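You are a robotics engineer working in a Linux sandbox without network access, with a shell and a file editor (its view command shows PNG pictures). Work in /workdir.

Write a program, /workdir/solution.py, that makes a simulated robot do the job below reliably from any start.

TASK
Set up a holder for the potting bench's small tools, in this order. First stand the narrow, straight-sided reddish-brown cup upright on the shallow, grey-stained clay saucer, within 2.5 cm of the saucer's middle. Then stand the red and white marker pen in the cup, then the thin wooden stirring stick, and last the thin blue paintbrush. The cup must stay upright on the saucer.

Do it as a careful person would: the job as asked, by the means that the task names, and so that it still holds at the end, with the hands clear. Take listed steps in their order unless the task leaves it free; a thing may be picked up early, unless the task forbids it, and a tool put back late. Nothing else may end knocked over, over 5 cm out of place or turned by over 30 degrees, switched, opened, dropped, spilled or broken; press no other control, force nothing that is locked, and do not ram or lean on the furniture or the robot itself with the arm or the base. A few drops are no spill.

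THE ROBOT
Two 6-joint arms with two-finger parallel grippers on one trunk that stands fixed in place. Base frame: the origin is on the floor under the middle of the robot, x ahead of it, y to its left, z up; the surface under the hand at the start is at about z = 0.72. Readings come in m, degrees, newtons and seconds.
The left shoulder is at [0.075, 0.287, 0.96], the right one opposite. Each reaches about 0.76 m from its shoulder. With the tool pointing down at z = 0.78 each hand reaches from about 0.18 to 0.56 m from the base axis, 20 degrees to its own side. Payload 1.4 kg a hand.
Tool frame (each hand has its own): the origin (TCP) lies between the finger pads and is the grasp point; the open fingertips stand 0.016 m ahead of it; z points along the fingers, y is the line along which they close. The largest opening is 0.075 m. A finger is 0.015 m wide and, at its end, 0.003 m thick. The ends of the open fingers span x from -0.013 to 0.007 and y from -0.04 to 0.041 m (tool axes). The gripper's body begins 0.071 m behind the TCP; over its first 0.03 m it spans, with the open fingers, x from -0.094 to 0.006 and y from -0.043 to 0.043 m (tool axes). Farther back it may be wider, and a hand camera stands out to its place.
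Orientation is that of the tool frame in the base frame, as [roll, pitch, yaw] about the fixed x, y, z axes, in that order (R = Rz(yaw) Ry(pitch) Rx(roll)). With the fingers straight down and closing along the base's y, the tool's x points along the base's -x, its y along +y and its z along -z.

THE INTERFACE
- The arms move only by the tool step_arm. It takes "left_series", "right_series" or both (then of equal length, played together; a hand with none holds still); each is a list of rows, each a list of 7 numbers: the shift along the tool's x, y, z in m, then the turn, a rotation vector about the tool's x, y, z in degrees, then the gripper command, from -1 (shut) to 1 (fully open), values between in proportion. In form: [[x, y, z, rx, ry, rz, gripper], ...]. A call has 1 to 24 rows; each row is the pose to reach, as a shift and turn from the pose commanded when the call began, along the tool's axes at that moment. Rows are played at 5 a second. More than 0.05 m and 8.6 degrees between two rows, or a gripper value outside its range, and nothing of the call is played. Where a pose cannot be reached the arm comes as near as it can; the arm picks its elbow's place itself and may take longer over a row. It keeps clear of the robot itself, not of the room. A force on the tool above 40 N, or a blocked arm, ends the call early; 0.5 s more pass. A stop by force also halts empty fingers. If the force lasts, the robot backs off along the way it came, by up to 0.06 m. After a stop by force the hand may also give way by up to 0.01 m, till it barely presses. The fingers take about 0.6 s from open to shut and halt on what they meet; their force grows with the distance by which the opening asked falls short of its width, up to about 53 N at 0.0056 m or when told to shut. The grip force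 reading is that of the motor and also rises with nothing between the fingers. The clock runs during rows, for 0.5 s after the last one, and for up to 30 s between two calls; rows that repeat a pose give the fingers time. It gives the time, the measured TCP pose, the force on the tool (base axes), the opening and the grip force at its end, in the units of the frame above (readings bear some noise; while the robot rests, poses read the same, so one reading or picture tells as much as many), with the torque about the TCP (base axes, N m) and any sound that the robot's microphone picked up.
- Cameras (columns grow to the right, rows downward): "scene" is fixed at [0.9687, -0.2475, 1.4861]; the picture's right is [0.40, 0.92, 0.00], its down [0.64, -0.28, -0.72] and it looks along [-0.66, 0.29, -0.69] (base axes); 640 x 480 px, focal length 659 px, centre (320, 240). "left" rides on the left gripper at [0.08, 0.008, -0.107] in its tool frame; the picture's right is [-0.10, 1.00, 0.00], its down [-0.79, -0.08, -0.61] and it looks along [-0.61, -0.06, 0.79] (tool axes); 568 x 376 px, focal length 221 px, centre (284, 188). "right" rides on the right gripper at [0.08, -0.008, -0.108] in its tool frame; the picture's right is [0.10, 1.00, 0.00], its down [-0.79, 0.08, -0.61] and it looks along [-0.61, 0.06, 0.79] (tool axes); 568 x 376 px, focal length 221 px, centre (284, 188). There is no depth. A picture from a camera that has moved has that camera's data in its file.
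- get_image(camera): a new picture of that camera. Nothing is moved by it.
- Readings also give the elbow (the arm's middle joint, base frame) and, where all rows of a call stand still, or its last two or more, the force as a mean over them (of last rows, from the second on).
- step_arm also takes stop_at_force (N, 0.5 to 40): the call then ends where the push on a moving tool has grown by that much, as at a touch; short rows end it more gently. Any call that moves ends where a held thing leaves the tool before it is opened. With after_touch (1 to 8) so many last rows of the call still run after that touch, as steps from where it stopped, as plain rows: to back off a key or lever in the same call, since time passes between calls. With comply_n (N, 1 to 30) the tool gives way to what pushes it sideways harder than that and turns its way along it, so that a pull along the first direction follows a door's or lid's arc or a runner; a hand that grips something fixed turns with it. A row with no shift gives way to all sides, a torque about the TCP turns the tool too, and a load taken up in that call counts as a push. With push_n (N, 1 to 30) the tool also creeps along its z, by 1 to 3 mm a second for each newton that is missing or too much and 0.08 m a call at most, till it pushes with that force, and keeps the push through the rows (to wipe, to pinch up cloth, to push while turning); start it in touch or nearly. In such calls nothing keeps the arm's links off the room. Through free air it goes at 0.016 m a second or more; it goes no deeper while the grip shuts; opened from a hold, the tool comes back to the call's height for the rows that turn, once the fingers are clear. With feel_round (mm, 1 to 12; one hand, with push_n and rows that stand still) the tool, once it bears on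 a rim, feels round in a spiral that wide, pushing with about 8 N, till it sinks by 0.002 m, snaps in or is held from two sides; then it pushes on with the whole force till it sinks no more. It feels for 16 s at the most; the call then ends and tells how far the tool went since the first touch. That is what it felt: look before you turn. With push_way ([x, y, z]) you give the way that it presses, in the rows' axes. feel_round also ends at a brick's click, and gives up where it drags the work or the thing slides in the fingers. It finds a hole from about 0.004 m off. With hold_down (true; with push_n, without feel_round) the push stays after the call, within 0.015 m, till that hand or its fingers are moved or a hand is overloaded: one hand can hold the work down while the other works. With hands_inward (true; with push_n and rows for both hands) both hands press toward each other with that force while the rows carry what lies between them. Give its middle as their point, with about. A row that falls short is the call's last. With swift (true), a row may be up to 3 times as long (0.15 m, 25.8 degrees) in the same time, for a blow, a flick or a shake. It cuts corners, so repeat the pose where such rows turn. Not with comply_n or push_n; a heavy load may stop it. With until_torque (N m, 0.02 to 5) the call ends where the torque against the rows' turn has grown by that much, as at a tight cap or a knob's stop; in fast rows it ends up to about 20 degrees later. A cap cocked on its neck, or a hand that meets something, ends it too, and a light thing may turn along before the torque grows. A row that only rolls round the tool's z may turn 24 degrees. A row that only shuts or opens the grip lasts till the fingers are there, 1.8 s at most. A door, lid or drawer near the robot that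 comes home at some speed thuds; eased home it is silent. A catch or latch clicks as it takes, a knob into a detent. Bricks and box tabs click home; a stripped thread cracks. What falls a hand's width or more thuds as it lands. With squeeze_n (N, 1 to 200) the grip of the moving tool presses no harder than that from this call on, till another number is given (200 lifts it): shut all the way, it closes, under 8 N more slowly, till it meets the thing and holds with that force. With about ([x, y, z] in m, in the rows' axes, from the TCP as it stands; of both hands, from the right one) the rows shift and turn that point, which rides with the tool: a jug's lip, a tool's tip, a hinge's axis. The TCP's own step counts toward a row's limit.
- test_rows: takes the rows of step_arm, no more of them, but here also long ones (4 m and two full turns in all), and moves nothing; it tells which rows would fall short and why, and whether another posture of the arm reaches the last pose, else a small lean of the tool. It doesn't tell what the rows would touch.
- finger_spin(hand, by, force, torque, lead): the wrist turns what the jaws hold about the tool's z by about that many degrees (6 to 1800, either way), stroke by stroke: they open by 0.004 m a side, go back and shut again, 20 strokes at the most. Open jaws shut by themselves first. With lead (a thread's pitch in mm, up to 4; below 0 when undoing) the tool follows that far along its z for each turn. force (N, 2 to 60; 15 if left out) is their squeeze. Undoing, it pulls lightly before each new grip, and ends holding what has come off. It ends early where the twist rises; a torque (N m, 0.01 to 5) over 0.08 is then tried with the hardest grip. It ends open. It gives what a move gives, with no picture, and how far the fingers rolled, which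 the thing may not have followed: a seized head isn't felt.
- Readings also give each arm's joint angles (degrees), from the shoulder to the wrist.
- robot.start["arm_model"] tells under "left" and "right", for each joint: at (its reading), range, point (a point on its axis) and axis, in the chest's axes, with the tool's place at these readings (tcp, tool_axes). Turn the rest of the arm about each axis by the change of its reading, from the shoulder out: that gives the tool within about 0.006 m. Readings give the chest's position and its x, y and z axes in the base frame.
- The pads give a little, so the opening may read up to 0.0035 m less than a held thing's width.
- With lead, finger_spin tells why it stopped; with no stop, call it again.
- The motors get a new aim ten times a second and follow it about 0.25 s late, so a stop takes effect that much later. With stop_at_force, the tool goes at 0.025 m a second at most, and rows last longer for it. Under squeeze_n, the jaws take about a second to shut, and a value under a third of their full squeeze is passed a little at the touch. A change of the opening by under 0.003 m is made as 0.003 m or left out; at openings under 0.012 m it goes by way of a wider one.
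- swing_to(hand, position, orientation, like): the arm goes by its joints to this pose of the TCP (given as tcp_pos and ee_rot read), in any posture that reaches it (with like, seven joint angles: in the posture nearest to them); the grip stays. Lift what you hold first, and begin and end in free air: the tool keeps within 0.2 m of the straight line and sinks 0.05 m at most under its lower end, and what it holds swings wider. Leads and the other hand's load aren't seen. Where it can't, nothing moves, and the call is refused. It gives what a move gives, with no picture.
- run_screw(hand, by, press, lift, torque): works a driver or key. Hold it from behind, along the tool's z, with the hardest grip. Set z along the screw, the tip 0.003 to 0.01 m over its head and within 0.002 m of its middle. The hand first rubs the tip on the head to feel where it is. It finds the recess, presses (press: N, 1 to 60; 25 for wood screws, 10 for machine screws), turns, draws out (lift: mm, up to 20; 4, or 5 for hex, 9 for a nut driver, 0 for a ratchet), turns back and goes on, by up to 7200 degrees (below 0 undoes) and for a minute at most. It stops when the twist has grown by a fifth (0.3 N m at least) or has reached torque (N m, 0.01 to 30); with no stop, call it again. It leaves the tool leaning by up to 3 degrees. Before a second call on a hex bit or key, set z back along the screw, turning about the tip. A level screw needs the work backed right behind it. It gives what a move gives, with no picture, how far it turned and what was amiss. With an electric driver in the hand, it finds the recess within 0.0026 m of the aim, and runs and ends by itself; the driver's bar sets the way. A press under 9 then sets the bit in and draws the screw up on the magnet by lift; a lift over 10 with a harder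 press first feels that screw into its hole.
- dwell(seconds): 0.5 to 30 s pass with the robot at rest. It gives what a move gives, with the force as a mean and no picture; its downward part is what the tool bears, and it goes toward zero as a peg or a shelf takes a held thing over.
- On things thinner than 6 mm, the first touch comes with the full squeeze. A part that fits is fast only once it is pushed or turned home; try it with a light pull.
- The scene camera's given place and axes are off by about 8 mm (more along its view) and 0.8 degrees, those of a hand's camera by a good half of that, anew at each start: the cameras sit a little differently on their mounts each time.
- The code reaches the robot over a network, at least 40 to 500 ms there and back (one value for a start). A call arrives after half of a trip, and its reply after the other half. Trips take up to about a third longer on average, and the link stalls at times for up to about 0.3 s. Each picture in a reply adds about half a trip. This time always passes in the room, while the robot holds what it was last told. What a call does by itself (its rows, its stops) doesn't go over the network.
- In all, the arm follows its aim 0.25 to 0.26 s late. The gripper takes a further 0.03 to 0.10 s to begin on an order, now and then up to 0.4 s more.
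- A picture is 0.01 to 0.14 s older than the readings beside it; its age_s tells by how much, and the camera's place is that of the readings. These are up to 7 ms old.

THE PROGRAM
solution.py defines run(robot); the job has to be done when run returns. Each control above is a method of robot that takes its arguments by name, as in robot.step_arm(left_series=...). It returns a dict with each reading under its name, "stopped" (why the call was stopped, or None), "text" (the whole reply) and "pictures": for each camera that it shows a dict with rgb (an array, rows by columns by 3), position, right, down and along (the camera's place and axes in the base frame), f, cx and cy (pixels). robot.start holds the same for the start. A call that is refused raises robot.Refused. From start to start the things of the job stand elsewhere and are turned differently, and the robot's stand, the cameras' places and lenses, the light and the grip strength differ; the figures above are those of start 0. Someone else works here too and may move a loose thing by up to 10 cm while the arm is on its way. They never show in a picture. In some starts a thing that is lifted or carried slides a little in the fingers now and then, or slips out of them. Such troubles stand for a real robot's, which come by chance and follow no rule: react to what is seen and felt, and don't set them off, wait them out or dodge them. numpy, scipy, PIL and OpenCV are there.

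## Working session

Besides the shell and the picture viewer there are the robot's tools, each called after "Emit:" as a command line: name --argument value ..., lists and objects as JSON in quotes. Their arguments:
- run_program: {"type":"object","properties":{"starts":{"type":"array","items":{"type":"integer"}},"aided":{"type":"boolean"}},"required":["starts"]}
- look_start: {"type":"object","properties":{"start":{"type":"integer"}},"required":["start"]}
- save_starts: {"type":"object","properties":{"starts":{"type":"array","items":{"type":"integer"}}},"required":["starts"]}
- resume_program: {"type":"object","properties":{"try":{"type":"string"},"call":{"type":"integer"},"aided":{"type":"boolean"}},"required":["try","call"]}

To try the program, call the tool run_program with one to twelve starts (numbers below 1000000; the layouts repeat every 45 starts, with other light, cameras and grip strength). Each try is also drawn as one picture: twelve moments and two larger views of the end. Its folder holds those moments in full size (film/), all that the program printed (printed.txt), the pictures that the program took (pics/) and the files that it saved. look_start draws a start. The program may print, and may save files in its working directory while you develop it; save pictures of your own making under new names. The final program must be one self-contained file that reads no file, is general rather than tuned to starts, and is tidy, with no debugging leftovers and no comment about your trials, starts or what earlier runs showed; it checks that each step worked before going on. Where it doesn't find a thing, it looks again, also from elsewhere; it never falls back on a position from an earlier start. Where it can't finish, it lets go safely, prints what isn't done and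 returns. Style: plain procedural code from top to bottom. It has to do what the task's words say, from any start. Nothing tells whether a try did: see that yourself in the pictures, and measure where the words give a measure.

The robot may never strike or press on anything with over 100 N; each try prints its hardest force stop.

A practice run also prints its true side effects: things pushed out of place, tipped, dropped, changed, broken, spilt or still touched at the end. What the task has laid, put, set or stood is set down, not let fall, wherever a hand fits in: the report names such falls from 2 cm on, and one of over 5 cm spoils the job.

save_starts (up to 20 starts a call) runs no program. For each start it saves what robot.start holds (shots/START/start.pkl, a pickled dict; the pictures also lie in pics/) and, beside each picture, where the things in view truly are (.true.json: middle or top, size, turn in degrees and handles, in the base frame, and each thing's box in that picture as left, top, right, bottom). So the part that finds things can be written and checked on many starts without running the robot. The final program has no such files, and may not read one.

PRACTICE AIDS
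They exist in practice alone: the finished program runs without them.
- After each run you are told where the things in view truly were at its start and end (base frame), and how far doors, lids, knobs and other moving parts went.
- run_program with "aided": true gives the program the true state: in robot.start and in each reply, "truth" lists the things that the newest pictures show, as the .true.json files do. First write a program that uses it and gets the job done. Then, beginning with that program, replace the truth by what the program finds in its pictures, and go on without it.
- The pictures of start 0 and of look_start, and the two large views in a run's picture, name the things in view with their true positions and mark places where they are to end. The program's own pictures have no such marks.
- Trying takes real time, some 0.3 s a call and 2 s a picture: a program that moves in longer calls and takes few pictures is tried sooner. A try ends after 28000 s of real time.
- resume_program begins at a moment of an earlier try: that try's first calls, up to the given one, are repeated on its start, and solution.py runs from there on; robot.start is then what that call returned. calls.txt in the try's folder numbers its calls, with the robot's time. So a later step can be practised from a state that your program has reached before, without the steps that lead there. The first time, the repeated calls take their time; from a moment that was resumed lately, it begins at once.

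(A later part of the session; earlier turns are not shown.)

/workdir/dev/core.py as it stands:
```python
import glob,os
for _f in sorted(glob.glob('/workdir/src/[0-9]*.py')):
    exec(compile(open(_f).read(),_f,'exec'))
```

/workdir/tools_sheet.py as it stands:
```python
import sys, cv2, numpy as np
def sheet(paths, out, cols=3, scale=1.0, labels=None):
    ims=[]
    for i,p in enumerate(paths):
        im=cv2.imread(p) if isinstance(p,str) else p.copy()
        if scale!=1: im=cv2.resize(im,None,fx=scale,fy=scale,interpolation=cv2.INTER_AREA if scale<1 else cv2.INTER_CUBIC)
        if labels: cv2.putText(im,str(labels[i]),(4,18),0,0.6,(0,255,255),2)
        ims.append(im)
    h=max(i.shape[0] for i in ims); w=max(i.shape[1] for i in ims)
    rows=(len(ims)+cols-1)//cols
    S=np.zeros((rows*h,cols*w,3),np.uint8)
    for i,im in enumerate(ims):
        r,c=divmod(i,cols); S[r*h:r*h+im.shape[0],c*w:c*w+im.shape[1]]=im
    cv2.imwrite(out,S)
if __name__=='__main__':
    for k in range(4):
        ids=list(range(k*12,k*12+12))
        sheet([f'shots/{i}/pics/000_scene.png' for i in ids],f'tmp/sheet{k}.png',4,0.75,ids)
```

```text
truly, at the end (base frame, m): stick cup middle [0.516, 0.093, 0.765], turned -96.0 degrees; clay saucer middle [0.516, 0.092, 0.73], turned -139.0 degrees; marker pen middle [0.336, -0.047, 0.729], turned -123.0 degrees; stirring stick middle [0.615, 0.206, 0.724], turned -135.0 degrees; art brush middle [0.307, 0.007, 0.725], turned -133.0 degrees; ink pad middle [0.403, -0.318, 0.728], turned -135.0 degrees; index card middle [0.269, -0.403, 0.721], turned -128.0 degrees; rubber stamp middle [0.456, -0.194, 0.759], turned -144.0 degrees; dial middle [0.548, -0.286, 0.768], turned to 0.0 degrees (shut 0.0, open 355.0); mixing beaker middle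 [0.354, -0.566, 0.775], turned -135.0 degrees; sponge middle [0.156, -0.509, 0.736]; kitchen timer middle [0.548, -0.286, 0.737], turned -135.0 degrees; desk fan vanes middle [0.67, -0.492, 0.985], turned to 0.0 degrees (shut 0.0, open 180.0)
truly, parts that move: dial turns from 0 (shut) to 355 (open) degrees: 0 at the start, 0 to 0 on the way, 0 at the end; desk fan vanes turns from 0 (shut) to 180 (open) degrees: 0 at the start, 0 to 0 on the way, 0 at the end; desk fan speed dial turns from 0 (shut) to 120 (open) degrees: 0 at the start, 0 to 0 on the way, 0 at the end; bench scale tare button slides from 0 (shut) to 2 (open) mm: -0 at the start, -0 to -0 on the way, -0 at the end; thermostat dial turns from 0 (shut) to 180 (open) degrees: 0 at the start, 0 to 0 on the way, 0 at the end; printer power key slides from 0 (shut) to 4 (open) mm: -0 at the start, -0 to -0 on the way, -0 at the end; printer print key slides from 0 (shut) to 4 (open) mm: -0 at the start, -0 to -0 on the way, -0 at the end
 [522.9  87.  796.5] q[ 41  50  94 -27   6  -6] err[ 0.8 -1.2  1.8] 0.2deg F[-4.1 -2.5  1.6] w58.3 5.9s
   [48] view left exact=True n=120 [  4.7 -10.6  15.8] [-1.  -5.6 -0.3] news [-0.1  0.  -0.1]
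   [49] view right exact=False n=0
   [49] fit saucer standing q0.54 tot0.66 c[523.2  82.3 730. ] az0 el90 err[ 7.2 -9.7  0. ] tilt 0/0 0.1s
   [49] fit saucer standing q0.54 tot0.66 c[523.2  82.3 730. ] az0 el90 err[ 7.2 -9.7  0. ] tilt 0/0 0.2s
   [49] fit cup held q0.39 tot0.60 c[523.5  82.5 776.1] az-85 el89 err[  8.5 -10.5   1.1] tilt 1/1 0.1s
   load foot[53.9 -1.  29.7] axis[-85.4  -1.4 -52.1]
   [50] t=142 at right [523.7  85.7 785.5] q[ 41  51  94 -29   6  -7] err[0.8 0.1 3.2] 0.5deg F[-3.  -1.8  0.3] w58.3 6.2s
   [51] t=144 at right [524.5  85.8 786.6] q[ 41  51  94 -29   6  -7] err[-0.4  0.2  1. ] 0.1deg F[-0.5 -0.6  1.9] w58.3 4.1s
   [52] grip right 75 -> 75.0 0.0N
   [53] t=149 at right [523.7  85.7 866.5] q[ 41  41  92 -16   6  -7] err[ 0.3 -0.8 -1.4] 0.3deg F[-0.2  0.5 -3. ] w75.0 4.9s
   [55] view left exact=True n=118 [  4.7 -10.6  15.9] [-1.  -5.6 -0.3] news [-0.1  0.   0. ]
   [55] fit cup standing q0.49 tot0.47 c[525.  83. 765.] az0 el90 err[  9. -10.   0.] tilt 0/0 0.1s
   [55] fit cup standing q0.48 tot0.47 c[525.1  82.8 765. ] az0 el90 err[  9.1 -10.2   0. ] tilt 0/0 0.3s
   [56] t=157 at left [ 290.  300. 1000.] q[ 2  3 97 86  0  2] err[ 0.2 -0.1  0.4] 0.6deg F[3.3 0.4 1.8] w75.0 6.7s
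   [58] t=164 at right [ 290. -300. 1000.] q[  2  -3 101  78  -1  -2] err[-0.6 -0.7  2.5] 0.5deg F[2.7 0.  0.6] w75.0 8.7s
   [59] fit saucer standing q0.62 tot0.61 c[527.4  82.3 730. ] az0 el90 err[11.4 -9.7  0. ] tilt 0/0 0.1s
   [59] fit saucer standing q0.62 tot0.62 c[527.5  82.3 730. ] az0 el90 err[11.5 -9.7  0. ] tilt 0/0 0.2s
   [59] fit marker lying q0.73 tot0.73 c[342.  -51.1 729. ] az56 el0 err[ 6.  -4.1  0. ] tilt 90/0 0.1s
   [59] fit marker lying q0.73 tot0.73 c[341.8 -51.1 729. ] az56 el0 err[ 5.8 -4.1  0. ] tilt 90/0 0.2s
   [59] fit stick lying q0.61 tot0.61 c[624.4 192.4 724. ] az133 el0 err[  9.4 -13.6   0. ] tilt 90/90 0.1s
   [59] fit stick lying q0.61 tot0.61 c[624.4 192.4 724. ] az133 el0 err[  9.4 -13.6   0. ] tilt 90/90 0.5s
   [59] fit brush propped q0.73 tot0.73 c[313.    2.2 724.9] az-134 el2 err[ 6.  -4.8 -0.1] tilt 88/0 0.2s
   [59] fit cup standing q0.52 tot0.52 c[524.3  83.2 765. ] az0 el90 err[ 8.3 -9.8  0. ] tilt 0/0 0.2s
   [59] fit cup standing q0.52 tot0.52 c[524.3  83.2 765. ] az0 el90 err[ 8.3 -9.8  0. ] tilt 0/0 0.3s

start 62: the program did not end by itself; ended at 54 s after 24 calls; force stops 0; side effects: none; picture: runs/008_start62/film.png
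truly, at the start (base frame, m): stick cup middle [0.538, 0.206, 0.76], turned -22.0 degrees; clay saucer middle [0.533, -0.027, 0.73], turned -54.0 degrees; marker pen middle [0.629, -0.142, 0.729], turned -111.0 degrees; stirring stick middle [0.325, 0.085, 0.724], turned -45.0 degrees; art brush middle [0.486, -0.261, 0.725], turned -31.0 degrees; plant mister trigger middle [0.334, 0.588, 0.9], turned to -0.0 degrees (shut 0.0, open 20.0); plant mister middle [0.36, 0.573, 0.832], turned -30.0 degrees; sown seed pan middle [0.233, 0.488, 0.74], turned -42.0 degrees; potted many-leaved echeveria middle [0.139, 0.627, 0.767], turned -46.0 degrees; bench scale middle [0.403, 0.375, 0.729], turned -45.0 degrees; plant pot middle [0.318, 0.7, 0.755], turned -47.0 degrees; bench scale tare button middle [0.381, 0.275, 0.739], slid to -0.0 (shut 0.0, open 0.002); plant pot middle [0.254, 0.764, 0.753], turned -39.0 degrees; hopper gate handle middle [0.418, 0.842, 0.859], slid to -0.0 (shut 0.0, open 0.04); thermostat dial middle [0.611, 0.459, 0.743], turned to 0.0 degrees (shut 0.0, open 180.0); plant pot middle [0.191, 0.827, 0.754], turned -47.0 degrees
truly, at the end (base frame, m): stick cup middle [0.538, 0.206, 0.76], turned -22.0 degrees; clay saucer middle [0.533, -0.027, 0.73], turned -54.0 degrees; marker pen middle [0.629, -0.142, 0.729], turned -111.0 degrees; stirring stick middle [0.325, 0.085, 0.724], turned -45.0 degrees; art brush middle [0.486, -0.261, 0.725], turned -31.0 degrees; bench scale tare button middle [0.381, 0.275, 0.739], slid to -0.0 (shut 0.0, open 0.002); bench scale middle [0.403, 0.375, 0.729], turned -45.0 degrees; plant mister middle [0.36, 0.573, 0.832], turned -30.0 degrees; thermostat dial middle [0.611, 0.459, 0.743], turned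 to 0.0 degrees (shut 0.0, open 180.0)
truly, parts that move: plant mister trigger turns from 0 (shut) to 20 (open) degrees: -0 at the start, -0 to -0 on the way, -0 at the end; bench scale tare button slides from 0 (shut) to 2 (open) mm: -0 at the start, -0 to -0 on the way, -0 at the end; hopper gate handle slides from 0 (shut) to 40 (open) mm: -0 at the start, -0 to -0 on the way, -0 at the end; thermostat dial turns from 0 (shut) to 180 (open) degrees: 0 at the start, 0 to 0 on the way, 0 at the end
[ 380. -100.  960.] q[28 18 92 57 -1 57] err[-0.9 -0.5 -1.3] 0.3deg F[-2.1 -2.9 -0.6] w75.0 4.6s
   [22] view right exact=True n=334 [-7.3 -6.5  8.8] [ 1.6 -0.3  0.1] news [-1.2  4.  -4.1]
   [23] t=49 at right [ 290. -300. 1000.] q[ 2  4 98 79 -2  1] err[-0.7 -1.6  0.2] 0.5deg F[1.9 2.2 0.4] w75.0 3.5s
   lens [-3.5 -3.5  6.4]
   lens [ 2.8 -0.1 -0.9]
   scene [  1.3  -5.2 -11.2] [0.32, 0.31, 0.47]
   [7] view left exact=True n=132 [ 4.9  4.8 -5.2] [ 3.1 -2.2 -1. ] news [ 4.9  4.8 -5.2]
   [9] view left exact=True n=350 [ 5.2  2.3 -1.6] [ 2.6 -3.  -0.1] news [-2.3  0.4  0.4]
   [11] view left exact=True n=544 [ 3.3  2.4 -2.2] [ 3.1 -1.4  0.7] news [-1.  -1.9  0.5]
   [13] view left exact=True n=591 [ 5.1  5.2 -5.8] [ 3.3 -1.7 -0.2] news [0.7 3.  0.2]
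   [16] view right exact=True n=227 [ 6.3  8.  -2.2] [ 1.9 -0.8  0.2] news [ 6.3  8.  -2.2]
   [18] view right exact=True n=331 [ 2.   6.9 -2.4] [ 1.9 -0.2  0.6] news [-0.6 -2.8 -0.4]
   [20] view right exact=True n=861 [1.8 7.6 0.8] [ 1.2 -0.9  1.4] news [-3.   0.6 -0.1]
   [22] view right exact=True n=558 [2.9 4.8 0.7] [ 1.7 -0.3  0.6] news [ 0.6 -3.1  0.5]
   [24] fit saucer standing q0.84 tot6.83 c[534.8 -21.3 730. ] az0 el90 err[1.8 5.7 0. ] tilt 0/0 2.9s
   [24] fit cup standing q0.80 tot5.72 c[539.7 209.4 760. ] az0 el90 err[1.7 3.4 0. ] tilt 0/0 3.0s
   [24] fit cup lying q0.46 tot1.19 c[552.3 208.6 750. ] az-3 el0 err[ 14.3   2.6 -10. ] tilt 90/0 129.7s
   [24] fit cup propped q0.76 tot5.26 c[539.3 208.8 759. ] az51 el88 err[ 1.3  2.8 -1. ] tilt 2/0 3.6s
   [24] fit marker in cup q0.10 tot0.22 c[537.6 196.3 788.5] az-45 el70 err[-91.4 338.3  59.5] tilt 20/0 2.5s
   [24] fit marker lying q0.86 tot6.22 c[ 632.2 -135.8  729. ] az69 el0 err[3.2 6.2 0. ] tilt 90/0 7.1s
   [24] fit marker propped q0.89 tot5.98 c[ 631.6 -135.3  730. ] az68 el-1 err[2.6 6.7 1. ] tilt 89/0 35.5s
   [24] fit stick in cup q0.04 tot0.04 c[564.4 197.6 810.5] az-20 el71 err[239.4 112.6  86.5] tilt 19/90 4.7s
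   [24] fit stick lying q0.75 tot4.22 c[328.7  88.5 724. ] az45 el0 err[3.7 3.5 0. ] tilt 90/90 12.1s
   [24] fit stick propped q0.75 tot3.91 c[328.7  88.5 724.3] az45 el-0 err[3.7 3.5 0.3] tilt 90/90 2.7s
   [24] fit brush in cup q0.06 tot0.06 c[511.8 196.9 835.1] az-156 el78 err[ 25.8 457.9 110.1] tilt 12/0 1.6s
   [24] fit brush lying q0.83 tot5.05 c[ 491.9 -255.2  724.5] az-31 el0 err[ 5.9  5.8 -0.5] tilt 90/0 4.4s
   [24] fit brush propped q0.85 tot5.02 c[ 491.4 -254.8  724.7] az-31 el1 err[ 5.4  6.2 -0.3] tilt 89/0 3.8s

start 63: the program did not end by itself; ended at 582 s after 180 calls; force stops 0; side effects: art brush is still touched; picture: runs/008_start63/film.png
truly, at the start (base frame, m): stick cup middle [0.527, -0.138, 0.76], turned -58.0 degrees; clay saucer middle [0.502, 0.096, 0.73], turned -123.0 degrees; marker pen middle [0.368, -0.139, 0.729], turned -14.0 degrees; stirring stick middle [0.579, 0.17, 0.724], turned -135.0 degrees; art brush middle [0.297, -0.034, 0.725], turned -140.0 degrees; rubber stamp middle [0.421, -0.23, 0.759], turned -144.0 degrees; ink pad middle [0.368, -0.353, 0.728], turned -135.0 degrees; dial middle [0.513, -0.322, 0.768], turned to 0.0 degrees (shut 0.0, open 355.0); kitchen timer middle [0.513, -0.322, 0.737], turned -135.0 degrees; index card middle [0.233, -0.438, 0.721], turned -128.0 degrees
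truly, at the end (base frame, m): stick cup middle [0.5, 0.097, 0.765], turned 0.0 degrees; clay saucer middle [0.502, 0.096, 0.73], turned -123.0 degrees; marker pen middle [0.51, 0.084, 0.796], turned -51.0 degrees; stirring stick middle [0.497, 0.074, 0.81], turned -13.0 degrees; art brush middle [0.507, 0.096, 0.954], turned -83.0 degrees; ink pad middle [0.368, -0.353, 0.728], turned -135.0 degrees; rubber stamp middle [0.421, -0.23, 0.759], turned -144.0 degrees; index card middle [0.233, -0.438, 0.721], turned -128.0 degrees; dial middle [0.513, -0.322, 0.768], turned to 0.0 degrees (shut 0.0, open 355.0); kitchen timer middle [0.513, -0.322, 0.737], turned -135.0 degrees; mixing beaker middle [0.318, -0.601, 0.775], turned -135.0 degrees; bench scale tare button middle [0.77, 0.114, 0.739], slid to -0.0 (shut 0.0, open 0.002); desk fan vanes middle [0.634, -0.527, 0.985], turned to 0.0 degrees (shut 0.0, open 180.0)
truly, parts that move: dial turns from 0 (shut) to 355 (open) degrees: 0 at the start, 0 to 0 on the way, 0 at the end; desk fan vanes turns from 0 (shut) to 180 (open) degrees: 0 at the start, 0 to 0 on the way, 0 at the end; bench scale tare button slides from 0 (shut) to 2 (open) mm: -0 at the start, -0 to -0 on the way, -0 at the end; desk fan speed dial turns from 0 (shut) to 120 (open) degrees: 0 at the start, 0 to 0 on the way, 0 at the end; thermostat dial turns from 0 (shut) to 180 (open) degrees: 0 at the start, 0 to 0 on the way, 0 at the end
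 marker in cup q0.96 tot6.80 c[510.2  86.5 796. ] az128 el-77 err[0.2 2.5 0. ] tilt 13/82 0.5s
   [166] fit marker lying q0.15 tot0.40 c[466.7 214.5 729. ] az-65 el0 err[-43.3 130.5 -67. ] tilt 90/82 1.2s
   [166] fit marker propped q0.31 tot0.42 c[499.9 124.8 822.5] az-69 el36 err[-10.1  40.8  26.5] tilt 54/82 0.4s
   [166] fit stick in cup q0.83 tot5.31 c[496.3  76.9 809.4] az-81 el61 err[-0.7  2.9 -0.6] tilt 29/28 0.3s
   [166] fit stick lying q0.58 tot1.05 c[624.   -6.4 724. ] az-44 el0 err[127.  -80.4 -86. ] tilt 90/28 1.5s
   [166] fit stick propped q0.67 tot1.50 c[552.9  30.3 793.4] az-18 el-50 err[ 55.9 -43.7 -16.6] tilt 40/28 0.6s
   [166] fit brush in cup q0.17 tot0.34 c[466.3  95.4 828.9] az173 el62 err[130.3  54.4 103.9] tilt 28/0 0.5s
   [166] fit brush lying q0.73 tot4.99 c[337.7  41.5 724.5] az-143 el0 err[ 1.7  0.5 -0.5] tilt 90/0 1.7s
   [166] fit brush propped q0.79 tot5.33 c[337.7  41.8 724.4] az-143 el1 err[ 1.7  0.8 -0.6] tilt 89/0 0.7s
PLAN brush to cup left side1 flipFalse v-1.06 s177 tilt9 spin-9 goal102[14.4 10.7  7.5 12. ] 2.2s
   [168] t=544 at left [286.2   0.6 783.8] q[-64  44  92  53   7  75] err[ 0.4 -1.2  0.3] 0.3deg F[-0.7  3.5  1.1] w27.0 25.6s
   [169] view left exact=True n=92 [ 8.3  3.2 -5.5] [ 1.5  2.3 -4. ] news [ 2.1 -0.4 -0.7]
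   [170] fit brush propped q0.79 tot1.22 c[337.3  41.7 724.3] az-142 el1 err[ 1.3  0.7 -0.7] tilt 89/0 0.1s
   [171] t=549 at left [285.9   0.5 748. ] q[-63  48  94  47   6  75] err[-1.1  1.7 -1.4] 0.3deg F[-0.2  2.2  2.2] w27.0 3.7s
   [172] view left exact=True n=71 [ 8.7  3.4 -4.7] [ 1.5  2.2 -4.2] news [ 1.2 -0.2  0.6]
   [173] fit brush propped q0.77 tot1.17 c[337.3  41.6 724.5] az-142 el2 err[ 1.3  0.6 -0.5] tilt 88/0 0.1s
   [174] t=554 at left [286.    0.2 732.4] q[-63  49  94  46   5  75] err[-1.3  1.   5.5] 0.5deg F[-2.4  2.6  4.2] w27.0 3.0s
   [175] grip left 0 -> 5.9 25.6N
   TRUTH [176] art brush moved 47 to [0.336, 0.043, 0.772] tilt 0
   [176] t=561 at left [286.    0.2 784.4] q[-63  43  93  53   6  75] err[0.  0.9 0.5] 0.1deg F[ 0.1 -0.5 -2.4] w5.9 4.4s
   goal 97[11.2 12.7  9.6  8.5] 0.4s
   TRUTH [177] art brush moved 72 to [0.394, 0.063, 0.809] tilt 34
   TRUTH [178] art brush moved 60 to [0.432, 0.072, 0.854] tilt 54
   TRUTH [179] art brush moved 60 to [0.465, 0.085, 0.902] tilt 71
   TRUTH [180] art brush moved 68 to [0.507, 0.096, 0.954] tilt 91
   [180] t=582 at left [ 494.6   94.1 1020.5] q[-40   9 123 -33  48 -10] err[0.1 0.  1.5] 0.2deg F[ 2.3 -3.2 -1.3] w5.9 38.9s

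start 64: the program did not end by itself; ended at 63 s after 24 calls; force stops 0; side effects: none; picture: runs/008_start64/film.png
truly, at the start (base frame, m): stick cup middle [0.701, -0.025, 0.76], turned -68.0 degrees; clay saucer middle [0.513, -0.05, 0.73], turned -38.0 degrees; marker pen middle [0.418, -0.17, 0.729], turned 12.0 degrees; stirring stick middle [0.615, 0.135, 0.724], turned -135.0 degrees; art brush middle [0.349, -0.001, 0.725], turned 53.0 degrees; rubber stamp middle [0.456, -0.265, 0.759], turned -144.0 degrees; ink pad middle [0.403, -0.389, 0.728], turned -135.0 degrees; dial middle [0.548, -0.357, 0.768], turned to 0.0 degrees (shut 0.0, open 355.0); kitchen timer middle [0.548, -0.357, 0.737], turned -135.0 degrees; index card middle [0.269, -0.474, 0.721], turned -128.0 degrees
truly, at the end (base frame, m): stick cup middle [0.701, -0.025, 0.76], turned -68.0 degrees; clay saucer middle [0.513, -0.05, 0.73], turned -38.0 degrees; marker pen middle [0.418, -0.17, 0.729], turned 12.0 degrees; stirring stick middle [0.615, 0.135, 0.724], turned -135.0 degrees; art brush middle [0.349, -0.001, 0.725], turned 53.0 degrees; ink pad middle [0.403, -0.389, 0.728], turned -135.0 degrees; rubber stamp middle [0.456, -0.265, 0.759], turned -144.0 degrees; index card middle [0.269, -0.474, 0.721], turned -128.0 degrees; dial middle [0.548, -0.357, 0.768], turned to 0.0 degrees (shut 0.0, open 355.0); kitchen timer middle [0.548, -0.357, 0.737], turned -135.0 degrees; sponge middle [0.156, -0.58, 0.736]; mixing beaker middle [0.354, -0.636, 0.775], turned -135.0 degrees
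truly, parts that move: dial turns from 0 (shut) to 355 (open) degrees: 0 at the start, 0 to 0 on the way, 0 at the end
] err[-1.3 -0.2 -1.4] 0.3deg F[-2.7 -1.4 -1.3] w75.0 5.3s
   [22] view right exact=True n=341 [ 16.5 -17.6 -12.5] [-1.9  0.9  1.6] news [ 2.1 -9.  -0.2]
   [23] t=58 at right [ 290. -300. 1000.] q[  2  -3 101  81   0   3] err[-0.8 -0.6  1. ] 0.3deg F[2.9 0.3 1.1] w75.0 4.8s
   lens [0.9 0.6 1.1]
   lens [-3.6 -0.5  6.2]
   scene [-5.6  1.1 -4.8] [0.55, 0.83, -0.12]
   [7] view left exact=True n=369 [-4.4 -6.1 -5.4] [-2.6  2.8 -0.3] news [-4.4 -6.1 -5.4]
   [9] view left exact=True n=226 [ -6.4  -0.5 -11.3] [-0.3  3.3 -1.1] news [-0.8  3.3 -0.6]
   [11] view left exact=True n=485 [-6.6 -5.7 -9.6] [-1.   2.8 -2.6] news [-1.6 -1.5  0.2]
   [13] view left exact=True n=458 [-7.1  0.  -6. ] [-2.   3.  -1.4] news [0.6 3.8 0.8]
   [16] view right exact=True n=346 [-1.8 -1.9 -6.3] [-0.6  0.5  1.8] news [-1.8 -1.9 -6.3]
   [18] view right exact=True n=293 [-1.6 -3.6 -7.9] [-1.5  0.5  1.8] news [-0.8 -2.6 -1.7]
   [20] view right exact=True n=716 [-4.  -1.9 -9.3] [-1.8  0.6  1.6] news [-1.5  0.7 -1. ]
   [22] view right exact=True n=842 [-3.7 -6.9 -8.7] [-1.9  0.5  1.6] news [ 0.2 -4.4 -0.5]
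   [24] fit saucer standing q0.81 tot6.47 c[503.6 -52.1 730. ] az0 el90 err[-9.4 -2.1  0. ] tilt 0/0 2.9s
   [24] fit cup standing q0.72 tot6.28 c[689.6 -26.7 760. ] az0 el90 err[-11.4  -1.7   0. ] tilt 0/0 4.3s
   [24] fit cup lying q0.42 tot1.78 c[698.3 -33.  750. ] az151 el0 err[ -2.7  -8.  -10. ] tilt 90/0 9.0s
   [24] fit cup propped q0.52 tot3.40 c[689.9 -27.4 759. ] az-178 el-84 err[-11.1  -2.4  -1. ] tilt 6/0 3.7s
   [24] fit marker in cup q0.02 tot0.07 c[677.9 -30.  786.5] az11 el-66 err[259.9 140.   57.5] tilt 24/0 0.8s
   [24] fit marker lying q0.78 tot5.45 c[ 411.5 -169.7  729. ] az-167 el0 err[-6.5  0.3  0. ] tilt 90/0 4.3s
   [24] fit marker propped q0.79 tot5.30 c[ 411.4 -169.1  730. ] az-168 el1 err[-6.6  0.9  1. ] tilt 89/0 2.1s
   [24] fit stick in cup q0.14 tot0.14 c[668.9 -32.1 807.7] az-23 el-66 err[  53.9 -167.1   83.7] tilt 24/90 1.8s
   [24] fit stick lying q0.66 tot5.06 c[605.1 129.5 724. ] az135 el0 err[-9.9 -5.5  0. ] tilt 90/90 6.3s
   [24] fit stick propped q0.66 tot4.75 c[605.1 129.5 723.8] az135 el0 err[-9.9 -5.5 -0.2] tilt 90/90 124.2s
   [24] fit brush in cup q0.15 tot0.16 c[671.4 -41.4 828. ] az-135 el66 err[322.4 -40.4 103. ] tilt 24/0 3.2s
   [24] fit brush lying q0.71 tot4.81 c[344.1  -4.3 724.5] az53 el0 err[-4.9 -3.3 -0.5] tilt 90/0 8.9s
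   [24] fit brush propped q0.71 tot4.71 c[343.9  -4.5 724.7] az53 el1 err[-5.1 -3.5 -0.3] tilt 89/0 4.4s

start 65: the simulator could not run this start; take another

start 72: the program did not end by itself; ended at 55 s after 26 calls; force stops 0; side effects: none; picture: runs/008_start72/film.png
truly, at the start (base frame, m): stick cup middle [0.465, -0.154, 0.76], turned -131.0 degrees; clay saucer middle [0.48, 0.158, 0.73], turned -41.0 degrees; marker pen middle [0.377, -0.049, 0.729], turned -94.0 degrees; stirring stick middle [0.579, 0.17, 0.724], turned -135.0 degrees; art brush middle [0.231, 0.011, 0.725], turned 70.0 degrees; mixing beaker middle [0.318, -0.601, 0.775], turned -135.0 degrees; index card middle [0.233, -0.438, 0.721], turned -128.0 degrees; sponge middle [0.12, -0.544, 0.736]; ink pad middle [0.368, -0.353, 0.728], turned -135.0 degrees; dial middle [0.513, -0.322, 0.768], turned to 0.0 degrees (shut 0.0, open 355.0); rubber stamp middle [0.421, -0.23, 0.759], turned -144.0 degrees; desk fan vanes middle [0.634, -0.527, 0.985], turned to 0.0 degrees (shut 0.0, open 180.0); kitchen timer middle [0.513, -0.322, 0.737], turned -135.0 degrees; desk fan middle [0.613, -0.563, 0.919], turned 149.0 degrees; desk fan speed dial middle [0.649, -0.503, 0.767], turned to 0.0 degrees (shut 0.0, open 120.0)
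truly, at the end (base frame, m): stick cup middle [0.465, -0.154, 0.76], turned -131.0 degrees; clay saucer middle [0.48, 0.158, 0.73], turned -41.0 degrees; marker pen middle [0.377, -0.049, 0.729], turned -94.0 degrees; stirring stick middle [0.579, 0.17, 0.724], turned -135.0 degrees; art brush middle [0.231, 0.011, 0.725], turned 70.0 degrees; ink pad middle [0.368, -0.353, 0.728], turned -135.0 degrees; rubber stamp middle [0.421, -0.23, 0.759], turned -144.0 degrees; index card middle [0.233, -0.438, 0.721], turned -128.0 degrees; dial middle [0.513, -0.322, 0.768], turned to 0.0 degrees (shut 0.0, open 355.0); kitchen timer middle [0.513, -0.322, 0.737], turned -135.0 degrees; mixing beaker middle [0.318, -0.601, 0.775], turned -135.0 degrees; desk fan vanes middle [0.634, -0.527, 0.985], turned to 0.0 degrees (shut 0.0, open 180.0)
truly, parts that move: dial turns from 0 (shut) to 355 (open) degrees: 0 at the start, 0 to 0 on the way, 0 at the end; desk fan vanes turns from 0 (shut) to 180 (open) degrees: 0 at the start, 0 to 0 on the way, 0 at the end; desk fan speed dial turns from 0 (shut) to 120 (open) degrees: 0 at the start, 0 to 0 on the way, 0 at the end
0] err[ 0.  -0.6 -0.8] 0.4deg F[-4.  -3.3 -1.7] w75.0 4.2s
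   [24] view right exact=True n=545 [ 7.  -9.6 -2.2] [-1.6 -1.   1.8] news [0.8 5.7 0.4]
   [25] t=55 at right [ 290. -300. 1000.] q[ 2  0 99 80  0  4] err[-0.6 -2.   1.4] 0.5deg F[3.4 1.6 2.2] w75.0 4.3s
   lens [-0.2 -0.8  1.5]
   lens [7.3 2.6 1.3]
   scene [ -2.    8.9 -17.3] [0.73, 0.59, 0.21]
   [9] view left exact=True n=166 [-2.4 -4.  -4.1] [-1.3  1.   1.8] news [-2.4 -4.  -4.1]
   [11] view left exact=True n=233 [-3.5  1.9 -6.7] [-1.   1.9  1.1] news [ 0.2  3.2 -1. ]
   [13] view left exact=True n=752 [-4.4 -3.7 -6.1] [-1.3  1.3  0.1] news [-1.8 -1.6 -0.6]
   [15] view left exact=True n=483 [-2.3  1.4 -3.7] [-0.7  1.8  1.3] news [ 0.6  3.5 -0.1]
   [18] view right exact=True n=339 [ 0.2 -1.7 -2.7] [-0.5 -0.2  2.3] news [ 0.2 -1.7 -2.7]
   [20] view right exact=True n=348 [ 0.5 -0.7 -1.9] [-1.4 -0.4  2. ] news [-0.6 -1.  -0.2]
   [22] view right exact=True n=601 [-1.8 -0.3 -3. ] [-1.8 -0.2  1.8] news [-1.5  1.1 -0.2]
   [24] view right exact=True n=736 [-1.5 -3.7 -4. ] [-1.2 -0.6  2. ] news [ 0.7 -2.9 -0.7]
   [26] fit saucer standing q0.82 tot5.17 c[475.5 154.2 730. ] az0 el90 err[-4.5 -3.8  0. ] tilt 0/0 4.3s
   [26] fit cup standing q0.73 tot5.20 c[ 462.5 -154.1  760. ] az0 el90 err[-2.5 -0.1  0. ] tilt 0/0 4.3s
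   [26] fit cup lying q0.33 tot1.31 c[ 467.8 -163.6  750. ] az116 el0 err[  2.8  -9.6 -10. ] tilt 90/0 7.3s
   [26] fit cup propped q0.38 tot1.58 c[ 459.3 -144.9  767. ] az104 el-69 err[-5.7  9.1  7. ] tilt 21/0 6.2s
   [26] fit marker in cup q0.25 tot0.50 c[ 456.6 -168.   792.7] az99 el-68 err[  79.6 -119.    63.7] tilt 22/0 3.7s
   [26] fit marker lying q0.74 tot4.64 c[376.1 -49.4 729. ] az85 el0 err[-0.9 -0.4  0. ] tilt 90/0 115.5s
   [26] fit marker propped q0.77 tot4.44 c[375.7 -49.4 730.2] az85 el-1 err[-1.3 -0.4  1.2] tilt 89/0 3.8s
   [26] fit stick in cup q0.08 tot0.08 c[ 456.  -178.1  805.4] az80 el-63 err[-123.  -348.1   81.4] tilt 27/90 3.6s
   [26] fit stick lying q0.59 tot3.41 c[575.7 167.5 724. ] az134 el0 err[-3.3 -2.5  0. ] tilt 90/90 6.7s
   [26] fit stick propped q0.60 tot3.20 c[574.3 167.8 725.1] az135 el2 err[-4.7 -2.2  1.1] tilt 88/90 4.1s
   [26] fit brush in cup q0.07 tot0.10 c[ 461.4 -155.7  834.6] az-131 el77 err[ 230.4 -166.7  109.6] tilt 13/0 2.3s
   [26] fit brush lying q0.73 tot3.16 c[230.2   8.8 724.5] az71 el0 err[-0.8 -2.2 -0.5] tilt 90/0 7.6s
   [26] fit brush propped q0.78 tot3.00 c[230.2   8.4 725.6] az70 el2 err[-0.8 -2.6  0.6] tilt 88/0 3.7s

start 76: the program did not end by itself; ended at 216 s after 56 calls; force stops 0; side effects: none; picture: runs/008_start76/film.png
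truly, at the start (base frame, m): stick cup middle [0.604, -0.167, 0.76], turned 16.0 degrees; clay saucer middle [0.48, 0.026, 0.73], turned 34.0 degrees; marker pen middle [0.243, -0.161, 0.729], turned -114.0 degrees; stirring stick middle [0.579, 0.17, 0.724], turned -135.0 degrees; art brush middle [0.252, 0.054, 0.725], turned -122.0 degrees; rubber stamp middle [0.421, -0.23, 0.759], turned -144.0 degrees; ink pad middle [0.368, -0.353, 0.728], turned -135.0 degrees; dial middle [0.513, -0.322, 0.768], turned to 0.0 degrees (shut 0.0, open 355.0); kitchen timer middle [0.513, -0.322, 0.737], turned -135.0 degrees; index card middle [0.233, -0.438, 0.721], turned -128.0 degrees
truly, at the end (base frame, m): stick cup middle [0.478, 0.027, 0.765], turned 58.0 degrees; clay saucer middle [0.48, 0.026, 0.73], turned 34.0 degrees; marker pen middle [0.243, -0.161, 0.729], turned -114.0 degrees; stirring stick middle [0.579, 0.17, 0.724], turned -135.0 degrees; art brush middle [0.252, 0.054, 0.725], turned -122.0 degrees; ink pad middle [0.368, -0.353, 0.728], turned -135.0 degrees; rubber stamp middle [0.421, -0.23, 0.759], turned -144.0 degrees; index card middle [0.233, -0.438, 0.721], turned -128.0 degrees; dial middle [0.513, -0.322, 0.768], turned to 0.0 degrees (shut 0.0, open 355.0); kitchen timer middle [0.513, -0.322, 0.737], turned -135.0 degrees; mixing beaker middle [0.318, -0.601, 0.775], turned -135.0 degrees; sponge middle [0.12, -0.544, 0.736]; desk fan vanes middle [0.634, -0.527, 0.985], turned to 0.0 degrees (shut 0.0, open 180.0)
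truly, parts that move: dial turns from 0 (shut) to 355 (open) degrees: 0 at the start, 0 to 0 on the way, 0 at the end; desk fan vanes turns from 0 (shut) to 180 (open) degrees: 0 at the start, 0 to 0 on the way, 0 at the end; bench scale tare button slides from 0 (shut) to 2 (open) mm: -0 at the start, -0 to -0 on the way, -0 at the end; desk fan speed dial turns from 0 (shut) to 120 (open) degrees: 0 at the start, 0 to 0 on the way, 0 at the end; thermostat dial turns from 0 (shut) to 180 (open) degrees: 0 at the start, 0 to 0 on the way, 0 at the end; printer power key slides from 0 (shut) to 4 (open) mm: -0 at the start, -0 to -0 on the way, -0 at the end; printer print key slides from 0 (shut) to 4 (open) mm: -0 at the start, -0 to -0 on the way, -0 at the end
38 44 93  3 -1  2] err[ 0.7 -0.1  1.7] 0.1deg F[-0.1  0.   0.1] w58.0 8.2s
   [46] view left exact=True n=113 [ 8.7 -5.1  2.7] [ 0.  -2.1  2.5] news [-0.   0.1  0. ]
   [47] view right exact=True n=135 [ 8.5 -7.7 -1.9] [0.2 0.8 0. ] news [-0.  -0.1  0.4]
   [47] fit saucer standing q0.42 tot1.07 c[488.4  21.6 730. ] az0 el90 err[ 8.4 -4.4  0. ] tilt 0/0 0.2s
   [47] fit saucer standing q0.41 tot1.07 c[488.4  21.6 730. ] az0 el90 err[ 8.4 -4.4  0. ] tilt 0/0 0.4s
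   [47] fit cup held q0.45 tot0.98 c[489.1  20.9 776.4] az23 el89 err[ 9.1 -6.1 -1.6] tilt 1/1 0.2s
   load foot[36.7 -2.  44.1] axis[-64.2   1.5 -76.6]
   [48] t=192 at right [487.5  22.4 781.4] q[39 45 95  0 -1  2] err[-0.9  0.1  1.2] 0.3deg F[ 0.6 -1.1  1.2] w58.0 7.5s
   [49] t=194 at right [486.6  22.6 780.7] q[39 45 95 -1 -1  2] err[-0.5 -1.   0.2] 0.1deg F[-0.2 -0.5  1.6] w58.0 5.9s
   [50] grip right 75 -> 75.0 0.1N
   [51] t=201 at right [487.5  22.4 862.4] q[38 37 90 13 -2  2] err[-0.  -1.1 -5. ] 0.3deg F[-0.2 -0.1 -2.2] w75.0 5.6s
   [53] view left exact=True n=166 [ 8.8 -5.   2.7] [-0.  -2.   2.5] news [0.  0.1 0.1]
   [53] fit cup standing q0.49 tot0.95 c[487.   22.8 765. ] az0 el90 err[ 9.  -4.2  0. ] tilt 0/0 0.1s
   [53] fit cup standing q0.49 tot0.96 c[487.   22.8 765. ] az0 el90 err[ 9.  -4.2  0. ] tilt 0/0 0.2s
   [54] t=209 at left [ 290.  300. 1000.] q[ 1  2 99 84 -1  4] err[-2.   0.5 -1.4] 0.5deg F[ 1.4 -0.5 -0.9] w75.0 7.5s
   [55] t=214 at right [ 290. -300. 1000.] q[  1  -1 101  80  -1   0] err[-1.   1.6 -2.4] 0.7deg F[1.5 0.3 0.8] w75.0 7.5s
   [56] fit saucer standing q0.68 tot0.67 c[490.3  23.5 730. ] az0 el90 err[10.3 -2.5  0. ] tilt 0/0 0.1s
   [56] fit saucer standing q0.68 tot0.68 c[490.5  23.7 730. ] az0 el90 err[10.5 -2.3  0. ] tilt 0/0 0.1s
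   [56] fit marker lying q0.71 tot0.71 c[ 253.9 -162.9  729. ] az65 el0 err[10.9 -1.9  0. ] tilt 90/0 0.0s
   [56] fit marker lying q0.71 tot0.71 c[ 253.9 -162.9  729. ] az65 el0 err[10.9 -1.9  0. ] tilt 90/0 0.1s
   [56] fit stick lying q0.68 tot0.68 c[588.1 163.8 724. ] az-45 el0 err[ 9.1 -6.2  0. ] tilt 90/90 0.0s
   [56] fit stick lying q0.68 tot0.68 c[588.  163.7 724. ] az135 el0 err[ 9.  -6.3  0. ] tilt 90/90 0.1s
   [56] fit brush propped q0.73 tot0.73 c[263.5  49.8 725.8] az-123 el2 err[11.5 -4.2  0.8] tilt 88/0 0.1s
   [56] fit cup standing q0.52 tot0.52 c[487.7  23.5 765. ] az0 el90 err[ 9.7 -3.5  0. ] tilt 0/0 0.0s
   [56] fit cup standing q0.52 tot0.52 c[487.8  23.6 765. ] az0 el90 err[ 9.8 -3.4  0. ] tilt 0/0 0.1s

start 78: the program did not end by itself; ended at 73 s after 25 calls; force stops 0; side effects: none; picture: runs/008_start78/film.png
truly, at the start (base frame, m): stick cup middle [0.714, -0.13, 0.76], turned 100.0 degrees; clay saucer middle [0.523, -0.058, 0.73], turned 143.0 degrees; marker pen middle [0.33, -0.24, 0.729], turned -134.0 degrees; stirring stick middle [0.615, 0.135, 0.724], turned -135.0 degrees; art brush middle [0.284, -0.051, 0.725], turned 179.0 degrees; rubber stamp middle [0.456, -0.265, 0.759], turned -144.0 degrees; ink pad middle [0.403, -0.389, 0.728], turned -135.0 degrees; dial middle [0.548, -0.357, 0.768], turned to 0.0 degrees (shut 0.0, open 355.0); index card middle [0.269, -0.474, 0.721], turned -128.0 degrees; kitchen timer middle [0.548, -0.357, 0.737], turned -135.0 degrees
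truly, at the end (base frame, m): stick cup middle [0.714, -0.13, 0.76], turned 100.0 degrees; clay saucer middle [0.523, -0.058, 0.73], turned 143.0 degrees; marker pen middle [0.33, -0.24, 0.729], turned -134.0 degrees; stirring stick middle [0.615, 0.135, 0.724], turned -135.0 degrees; art brush middle [0.284, -0.051, 0.725], turned 179.0 degrees; rubber stamp middle [0.456, -0.265, 0.759], turned -144.0 degrees; dial middle [0.548, -0.357, 0.768], turned to 0.0 degrees (shut 0.0, open 355.0); kitchen timer middle [0.548, -0.357, 0.737], turned -135.0 degrees; ink pad middle [0.403, -0.389, 0.728], turned -135.0 degrees; desk fan vanes middle [0.669, -0.562, 0.985], turned to 0.0 degrees (shut 0.0, open 180.0); desk fan speed dial middle [0.684, -0.538, 0.767], turned to 0.0 degrees (shut 0.0, open 120.0); desk fan middle [0.648, -0.598, 0.919], turned 149.0 degrees; index card middle [0.269, -0.474, 0.721], turned -128.0 degrees
truly, parts that move: dial turns from 0 (shut) to 355 (open) degrees: 0 at the start, 0 to 0 on the way, 0 at the end; desk fan vanes turns from 0 (shut) to 180 (open) degrees: 0 at the start, 0 to 0 on the way, 0 at the end; desk fan speed dial turns from 0 (shut) to 120 (open) degrees: 0 at the start, 0 to 0 on the way, 0 at the end
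.8s
   [22] view right exact=True n=455 [ 2.2 -5.  -6.4] [ 1.4 -0.7 -2.3] news [-4.3  1.8 -1.4]
   [23] t=50 at right [ 290. -300. 1000.] q[ 2  1 97 83 -1  0] err[-1.  -0.8  2.2] 0.3deg F[2.7 0.7 1. ] w75.0 4.5s
   lens [ 4.2  3.3 -9.9]
   lens [ 3.3 -2.9  6.8]
   scene [-5.2  4.9 -6.3] [0.56, -0.22, 0.1]
   [7] view left exact=True n=207 [ 7.9 -0.6 -2.2] [ 0.1 -2.1 -1.4] news [ 7.9 -0.6 -2.2]
   [9] view left exact=True n=316 [ 6.2 -3.1 -0.1] [-0.1 -1.7 -1.3] news [-1.2  1.2 -1.3]
   [11] view left exact=True n=518 [ 5.9 -1.4  2.1] [ 0.8 -2.  -1.2] news [-0.8 -1.2 -0. ]
   [13] view left exact=True n=372 [ 6.4  0.2 -0.4] [ 0.8 -2.2 -1.2] news [ 0.6  2.4 -0.1]
   [16] view right exact=True n=304 [ 5.6  4.7 -2.2] [ 1.5 -0.9 -2.1] news [ 5.6  4.7 -2.2]
   [18] view right exact=True n=313 [ 2.2  2.7 -2.5] [ 1.5  0.2 -1.8] news [-0.8 -1.7 -0.9]
   [20] view right exact=True n=740 [3.4 4.7 0.7] [ 2.1 -0.4 -0.6] news [-1.2  1.3  0. ]
   [22] view right exact=True n=752 [5.6 2.4 0.3] [ 1.7 -0.5 -1.7] news [ 0.7 -2.3  0.1]
   [24] fit saucer standing q0.85 tot6.90 c[528.4 -55.6 730. ] az0 el90 err[5.4 2.4 0. ] tilt 0/0 1.3s
   [24] fit cup standing q0.77 tot6.49 c[ 718.2 -128.1  760. ] az0 el90 err[4.2 1.9 0. ] tilt 0/0 2.4s
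   [24] fit cup lying q0.45 tot1.64 c[ 723.6 -132.8  750. ] az144 el0 err[  9.6  -2.8 -10. ] tilt 90/0 3.5s
   [24] fit cup propped q0.58 tot3.30 c[ 718.8 -128.1  759.2] az-169 el-82 err[ 4.8  1.9 -0.8] tilt 8/0 1.2s
   [24] fit marker in cup q0.02 tot0.06 c[ 719.1 -118.9  786.6] az-80 el-66 err[389.1 121.1  57.6] tilt 24/0 0.6s
   [24] fit marker lying q0.75 tot4.21 c[ 337.7 -237.4  729. ] az46 el0 err[7.7 2.6 0. ] tilt 90/0 1.3s
   [24] fit marker propped q0.79 tot4.04 c[ 337.9 -237.2  730.1] az45 el0 err[7.9 2.8 1.1] tilt 90/0 0.5s
   [24] fit stick in cup q0.20 tot0.18 c[ 744.3 -118.   813.2] az18 el72 err[ 129.3 -253.    89.2] tilt 18/90 0.4s
   [24] fit stick lying q0.67 tot5.20 c[619.7 136.1 724. ] az135 el0 err[4.7 1.1 0. ] tilt 90/90 1.3s
   [24] fit stick propped q0.67 tot4.88 c[619.7 136.  724.1] az135 el-0 err[4.7 1.  0.1] tilt 90/90 1.4s
   [24] fit brush in cup q0.07 tot0.13 c[ 729.2 -103.9  840.6] az86 el84 err[445.2 -52.9 115.6] tilt 6/0 1.1s
   [24] fit brush lying q0.75 tot4.14 c[290.4 -48.7 724.5] az179 el0 err[ 6.4  2.3 -0.5] tilt 90/0 6.4s
   [24] fit brush propped q0.78 tot4.34 c[290.6 -48.8 724.7] az179 el1 err[ 6.6  2.2 -0.3] tilt 89/0 3.2s
PLAN cup to saucer right side1 flipFalse v-0.17 s60 tilt36 spin15 goal99[] 5.9s

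start 82: the simulator could not run this start; take another
```

```bash
cd /workdir; free -m; cat /sys/fs/cgroup/memory.max /sys/fs/cgroup/memory.peak /sys/fs/cgroup/memory.events 2>/dev/null; dmesg 2>/dev/null | tail -5; ps aux --sort=-rss | head -5 | cut -c1-160; df -h /workdir /tmp | cat; for s in 58 62 63 64; do tail -n 2 runs/008_start$s/calls.txt | cut -c1-150; done; cat dev/t_plan.py dev/lg.py
```

```text
               total        used        free      shared  buff/cache   available
Mem:            3984         356        3647          13         200        3628
Swap:              0           0           0
USER       PID %CPU %MEM    VSZ   RSS TTY      STAT START   TIME COMMAND
root         1  0.2  0.3  65644 13720 ?        S<Ll 11:01   1:56 /process_api --firecracker-init --addr 0.0.0.0:2024 --max-ws-buffer-size 32768 --block-local-co
agent    18374  0.0  0.1   7112  4236 ?        R    22:43   0:00 ps aux --sort=-rss
agent    18366  0.0  0.0   6332  3468 ?        S    22:43   0:00 bash /dev/fd/3
Filesystem      Size  Used Avail Use% Mounted on
/dev/vda        252G  2.3G   79G   3% /
/dev/vda        252G  2.3G   79G   3% /
58 164.1 s step_arm
59 164.4 s get_image
23 48.9 s step_arm
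24 54.1 s get_image
179 576.2 s step_arm
180 581.7 s step_arm
23 58.0 s step_arm
24 63.1 s get_image
import sys; sys.path.insert(0,'/workdir/dev')
from core import *
import core, truth as TR, time
np.set_printoptions(suppress=True,linewidth=200,precision=2)
NM={'cup':'stick cup','saucer':'clay saucer','marker':'marker pen','stick':'stirring stick','brush':'art brush'}
def world(i):
    T=TR.truth(i); w=Record(things={},arms={})
    for n in NM:
        t=T[NM[n]]; c=np.array(t['centre'])
        if n in RODS:
            a=TR.axis(t)*(-1 if n=='marker' else 1); c[2]=BENCH+SHAPES[n].radius; w.things[n]=Record(foot=c-a*SHAPES[n].length/2,axis=a,state='lying')
        else: w.things[n]=Record(foot=np.r_[c[:2],BENCH],axis=UP,state='standing')
    col=VOXELS[:,:,0,:2]; lev=np.zeros(col.shape[:2])
    for k,t in T.items():
        if k in NM.values() or 'size' not in t or t['foot_top_z'][0]<0.7: continue
        d=col-t['centre'][:2]; a=heading(np.array(t['yaw']*DEG))[:2]
        ins=(abs(d@a)<t['size'][0]/2+0.006)&(abs(d@[-a[1],a[0]])<t['size'][1]/2+0.006)
        lev[ins]=np.maximum(lev[ins],(t['foot_top_z'][1]+0.015-BENCH)/VOXEL)
    zone=[HOME_ZONE]
    for name,thing in w.things.items():
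        ends = thing.foot + np.outer([0, SHAPES[name].length], thing.axis)
        zone += [(end + 0.15 * heading(np.arange(12) * 30 * DEG))[:, :2] for end in ends]
    lev[~inside_hull(np.concatenate(zone),col)]=99
    solid = np.arange(VOXELS.shape[2]) < lev[..., None]
    x, y, z = np.moveaxis(VOXELS, -1, 0)
    solid |= (np.abs(y) < BEAM_SIDE) & ((x < BEAM_FRONT) & (z < BEAM_TOP) | (x < 0.05) & (np.abs(y) < 0.06))
    w.distances = ndimage.distance_transform_edt(~solid) * VOXEL - VOXEL / 2
    g=np.stack(np.meshgrid(np.arange(0.28,0.7,0.02),np.arange(-0.4,0.4,0.02)),-1).reshape(-1,2)
    w.bare_spots=g[clearance(w,np.c_[g,np.full(len(g),BENCH)],None)>0.02]
    return w
def show(i,n,w,p,t):
    load,pose=grasp(n,w.things[n],p,p.grip); st,down,back,val=goal_poses(w,load,p.place,p.goal); o=resting_spheres(OTHER[p.hand])
    m=np.r_[margins(w,p.hand,n,[(a[None],b[None]) for a,b in (pose,raised(pose,HOVER[n]))],o),margins(w,p.hand,n,[(a[None],b[None]) for a,b in (st[0],down,back)],o)][:,0]
    print(i,f'{n:6s} {p.place:6s} {p.hand[0]} {p.side:2d} {int(p.flip)} v{p.value:.2f} line{val:.2f} s{p.grip[0]*1000:.0f} tilt{p.grip[1]/DEG:.0f} spin{p.grip[2]/DEG:.0f}',m.round(1),(inverse(p.hand,*pose)/DEG).round().astype(int),(inverse(p.hand,*down)/DEG).round().astype(int),(p.goal[1:]*1000).round().astype(int),'%.1fs'%(time.time()-t),flush=True)
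    return load,down
if __name__=='__main__':
  for i in map(int,sys.argv[1:]):
    w=world(i)
    for n in ORDER:
      for k in range(3):
        t=time.time()
        p=plan_transfer(w,n,PLACE[n]) or plan_transfer(w,n,'bench')
        if not p: print(i,n,'FAIL'); break
        load,down=show(i,n,w,p,t); ax=down[1]@load.axis
        if p.place=='bench': w.things[n]=Record(foot=down[0]+down[1]@load.foot,axis=ax,state=load.state); continue
        if n=='cup': w.things[n]=Record(foot=w.things['saucer'].foot+SAUCER_FLOOR*UP,axis=UP,state='standing')
        else:
            ax=ax*np.sign(ax[2]); d=unit(ax*[1,1,0]); off=CUP_BORE-SHAPES[n].radius; c=w.things['cup']; k=0.3 if n=='marker' else 1
            w.things[n]=Record(foot=c.foot+CUP_FLOOR*UP-d*off*k,axis=unit(0.075*UP+(1+k)*off*d),state='in cup')
        break
import sys; sys.path.insert(0,'/workdir/dev'); sys.path.insert(0,'/workdir')
from core import *
import pickle,glob
from tools_sheet import sheet
np.set_printoptions(suppress=True,linewidth=220,precision=2)
def load(run):
    d=run if '/' in run else sorted(glob.glob(f'/workdir/runs/{run}*'))[-1]
    return pickle.load(open(d+'/log.pkl','rb'))
def pic(D,call,cam):
    p=D['log'][call][2]['pictures'][cam]; return dict(p,rgb=cv2.imdecode(p['rgb'],1))
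def view_of(D,v):
    x=make_view(v['name'],pic(D,v['call'],v['name'])); x.t,x.R,x.call=v['t'],v['R'],v['call']; x.rgb=pic(D,v['call'],v['name'])['rgb']; return x
def overlay(view,name,foot,axis,size=300,col=(0,255,0),img=None):
    b=SHAPES[name]; c=foot+axis*b.length/2; uv=project(view,c); dist=max(((c-view.t)@view.R)[2],0.03)
    half=min(max(b.length,2*b.radius)*0.75*view.f/dist,260); s=size/(2*half)
    M=np.array([[s,0,size/2-s*uv[0]],[0,s,size/2-s*uv[1]]]); im=cv2.warpAffine(np.ascontiguousarray(view.rgb[...,::-1]) if img is None else img,M,(size,size),flags=cv2.INTER_CUBIC)
    T=triad(axis,np.array([0.3,0.5,0.1]))
    for h in (0,b.length):
        P=foot+h*axis+b.radius*(heading(np.arange(0,6.28,0.3 if b.radius>0.02 else 1.0))@T[:,[1,2,0]].T)
        for u in project(view,P): cv2.circle(im,tuple((M@np.r_[u,1]).round().astype(int).clip(-9999,9999).tolist()),1,col,-1)
    return im
def show_fits(D,sel,out='/workdir/tmp/a.png',cols=6,size=300):
    ims=[];lab=[]
    for f in D['fits']:
        if sel(f):
            for v in f['views']:
                x=view_of(D,v); ims.append(overlay(x,f['name'],f['foot'],f['axis'],size))
                q=outline_score(f['name'],f['foot'][None],f['axis'][None],x,0,0.808 if f['state']=='in cup' else 0)[0]
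                lab.append(f"{f['n']} {f['name'][:3]} {f['state'][:4]} {v['name'][0]} {q:.2f}")
    sheet(ims,out,cols,1,lab)
def joints(D,a,b):
    aim={}; prev={}
    for n,(k,kw,r) in enumerate(D['log']):
        if k=='get_image': continue
        q={h:inverse(h,*read_pose(r,h)) for h in HANDS}
        if k=='swing_to': aim[kw['hand']]=(np.array(kw['position']),Rotation.from_euler('xyz',kw['orientation'],degrees=True).as_matrix())
        if k=='step_arm':
            h=[x for x in HANDS if x+'_series' in kw][0]; rows=np.array(kw[h+'_series']); p,R=aim[h]; a0=inverse(h,p,R)
            aim[h]=(p+R@rows[-1,:3],R@turn(rows[-1,3:6]*DEG)); a1=inverse(h,*aim[h])
            if a<=n<=b: print(n,h[0],len(rows),'daim',(a1-a0)/DEG,'dq',(q[h]-prev[h])/DEG,'lag',(a1-q[h])/DEG)
        prev=q
```

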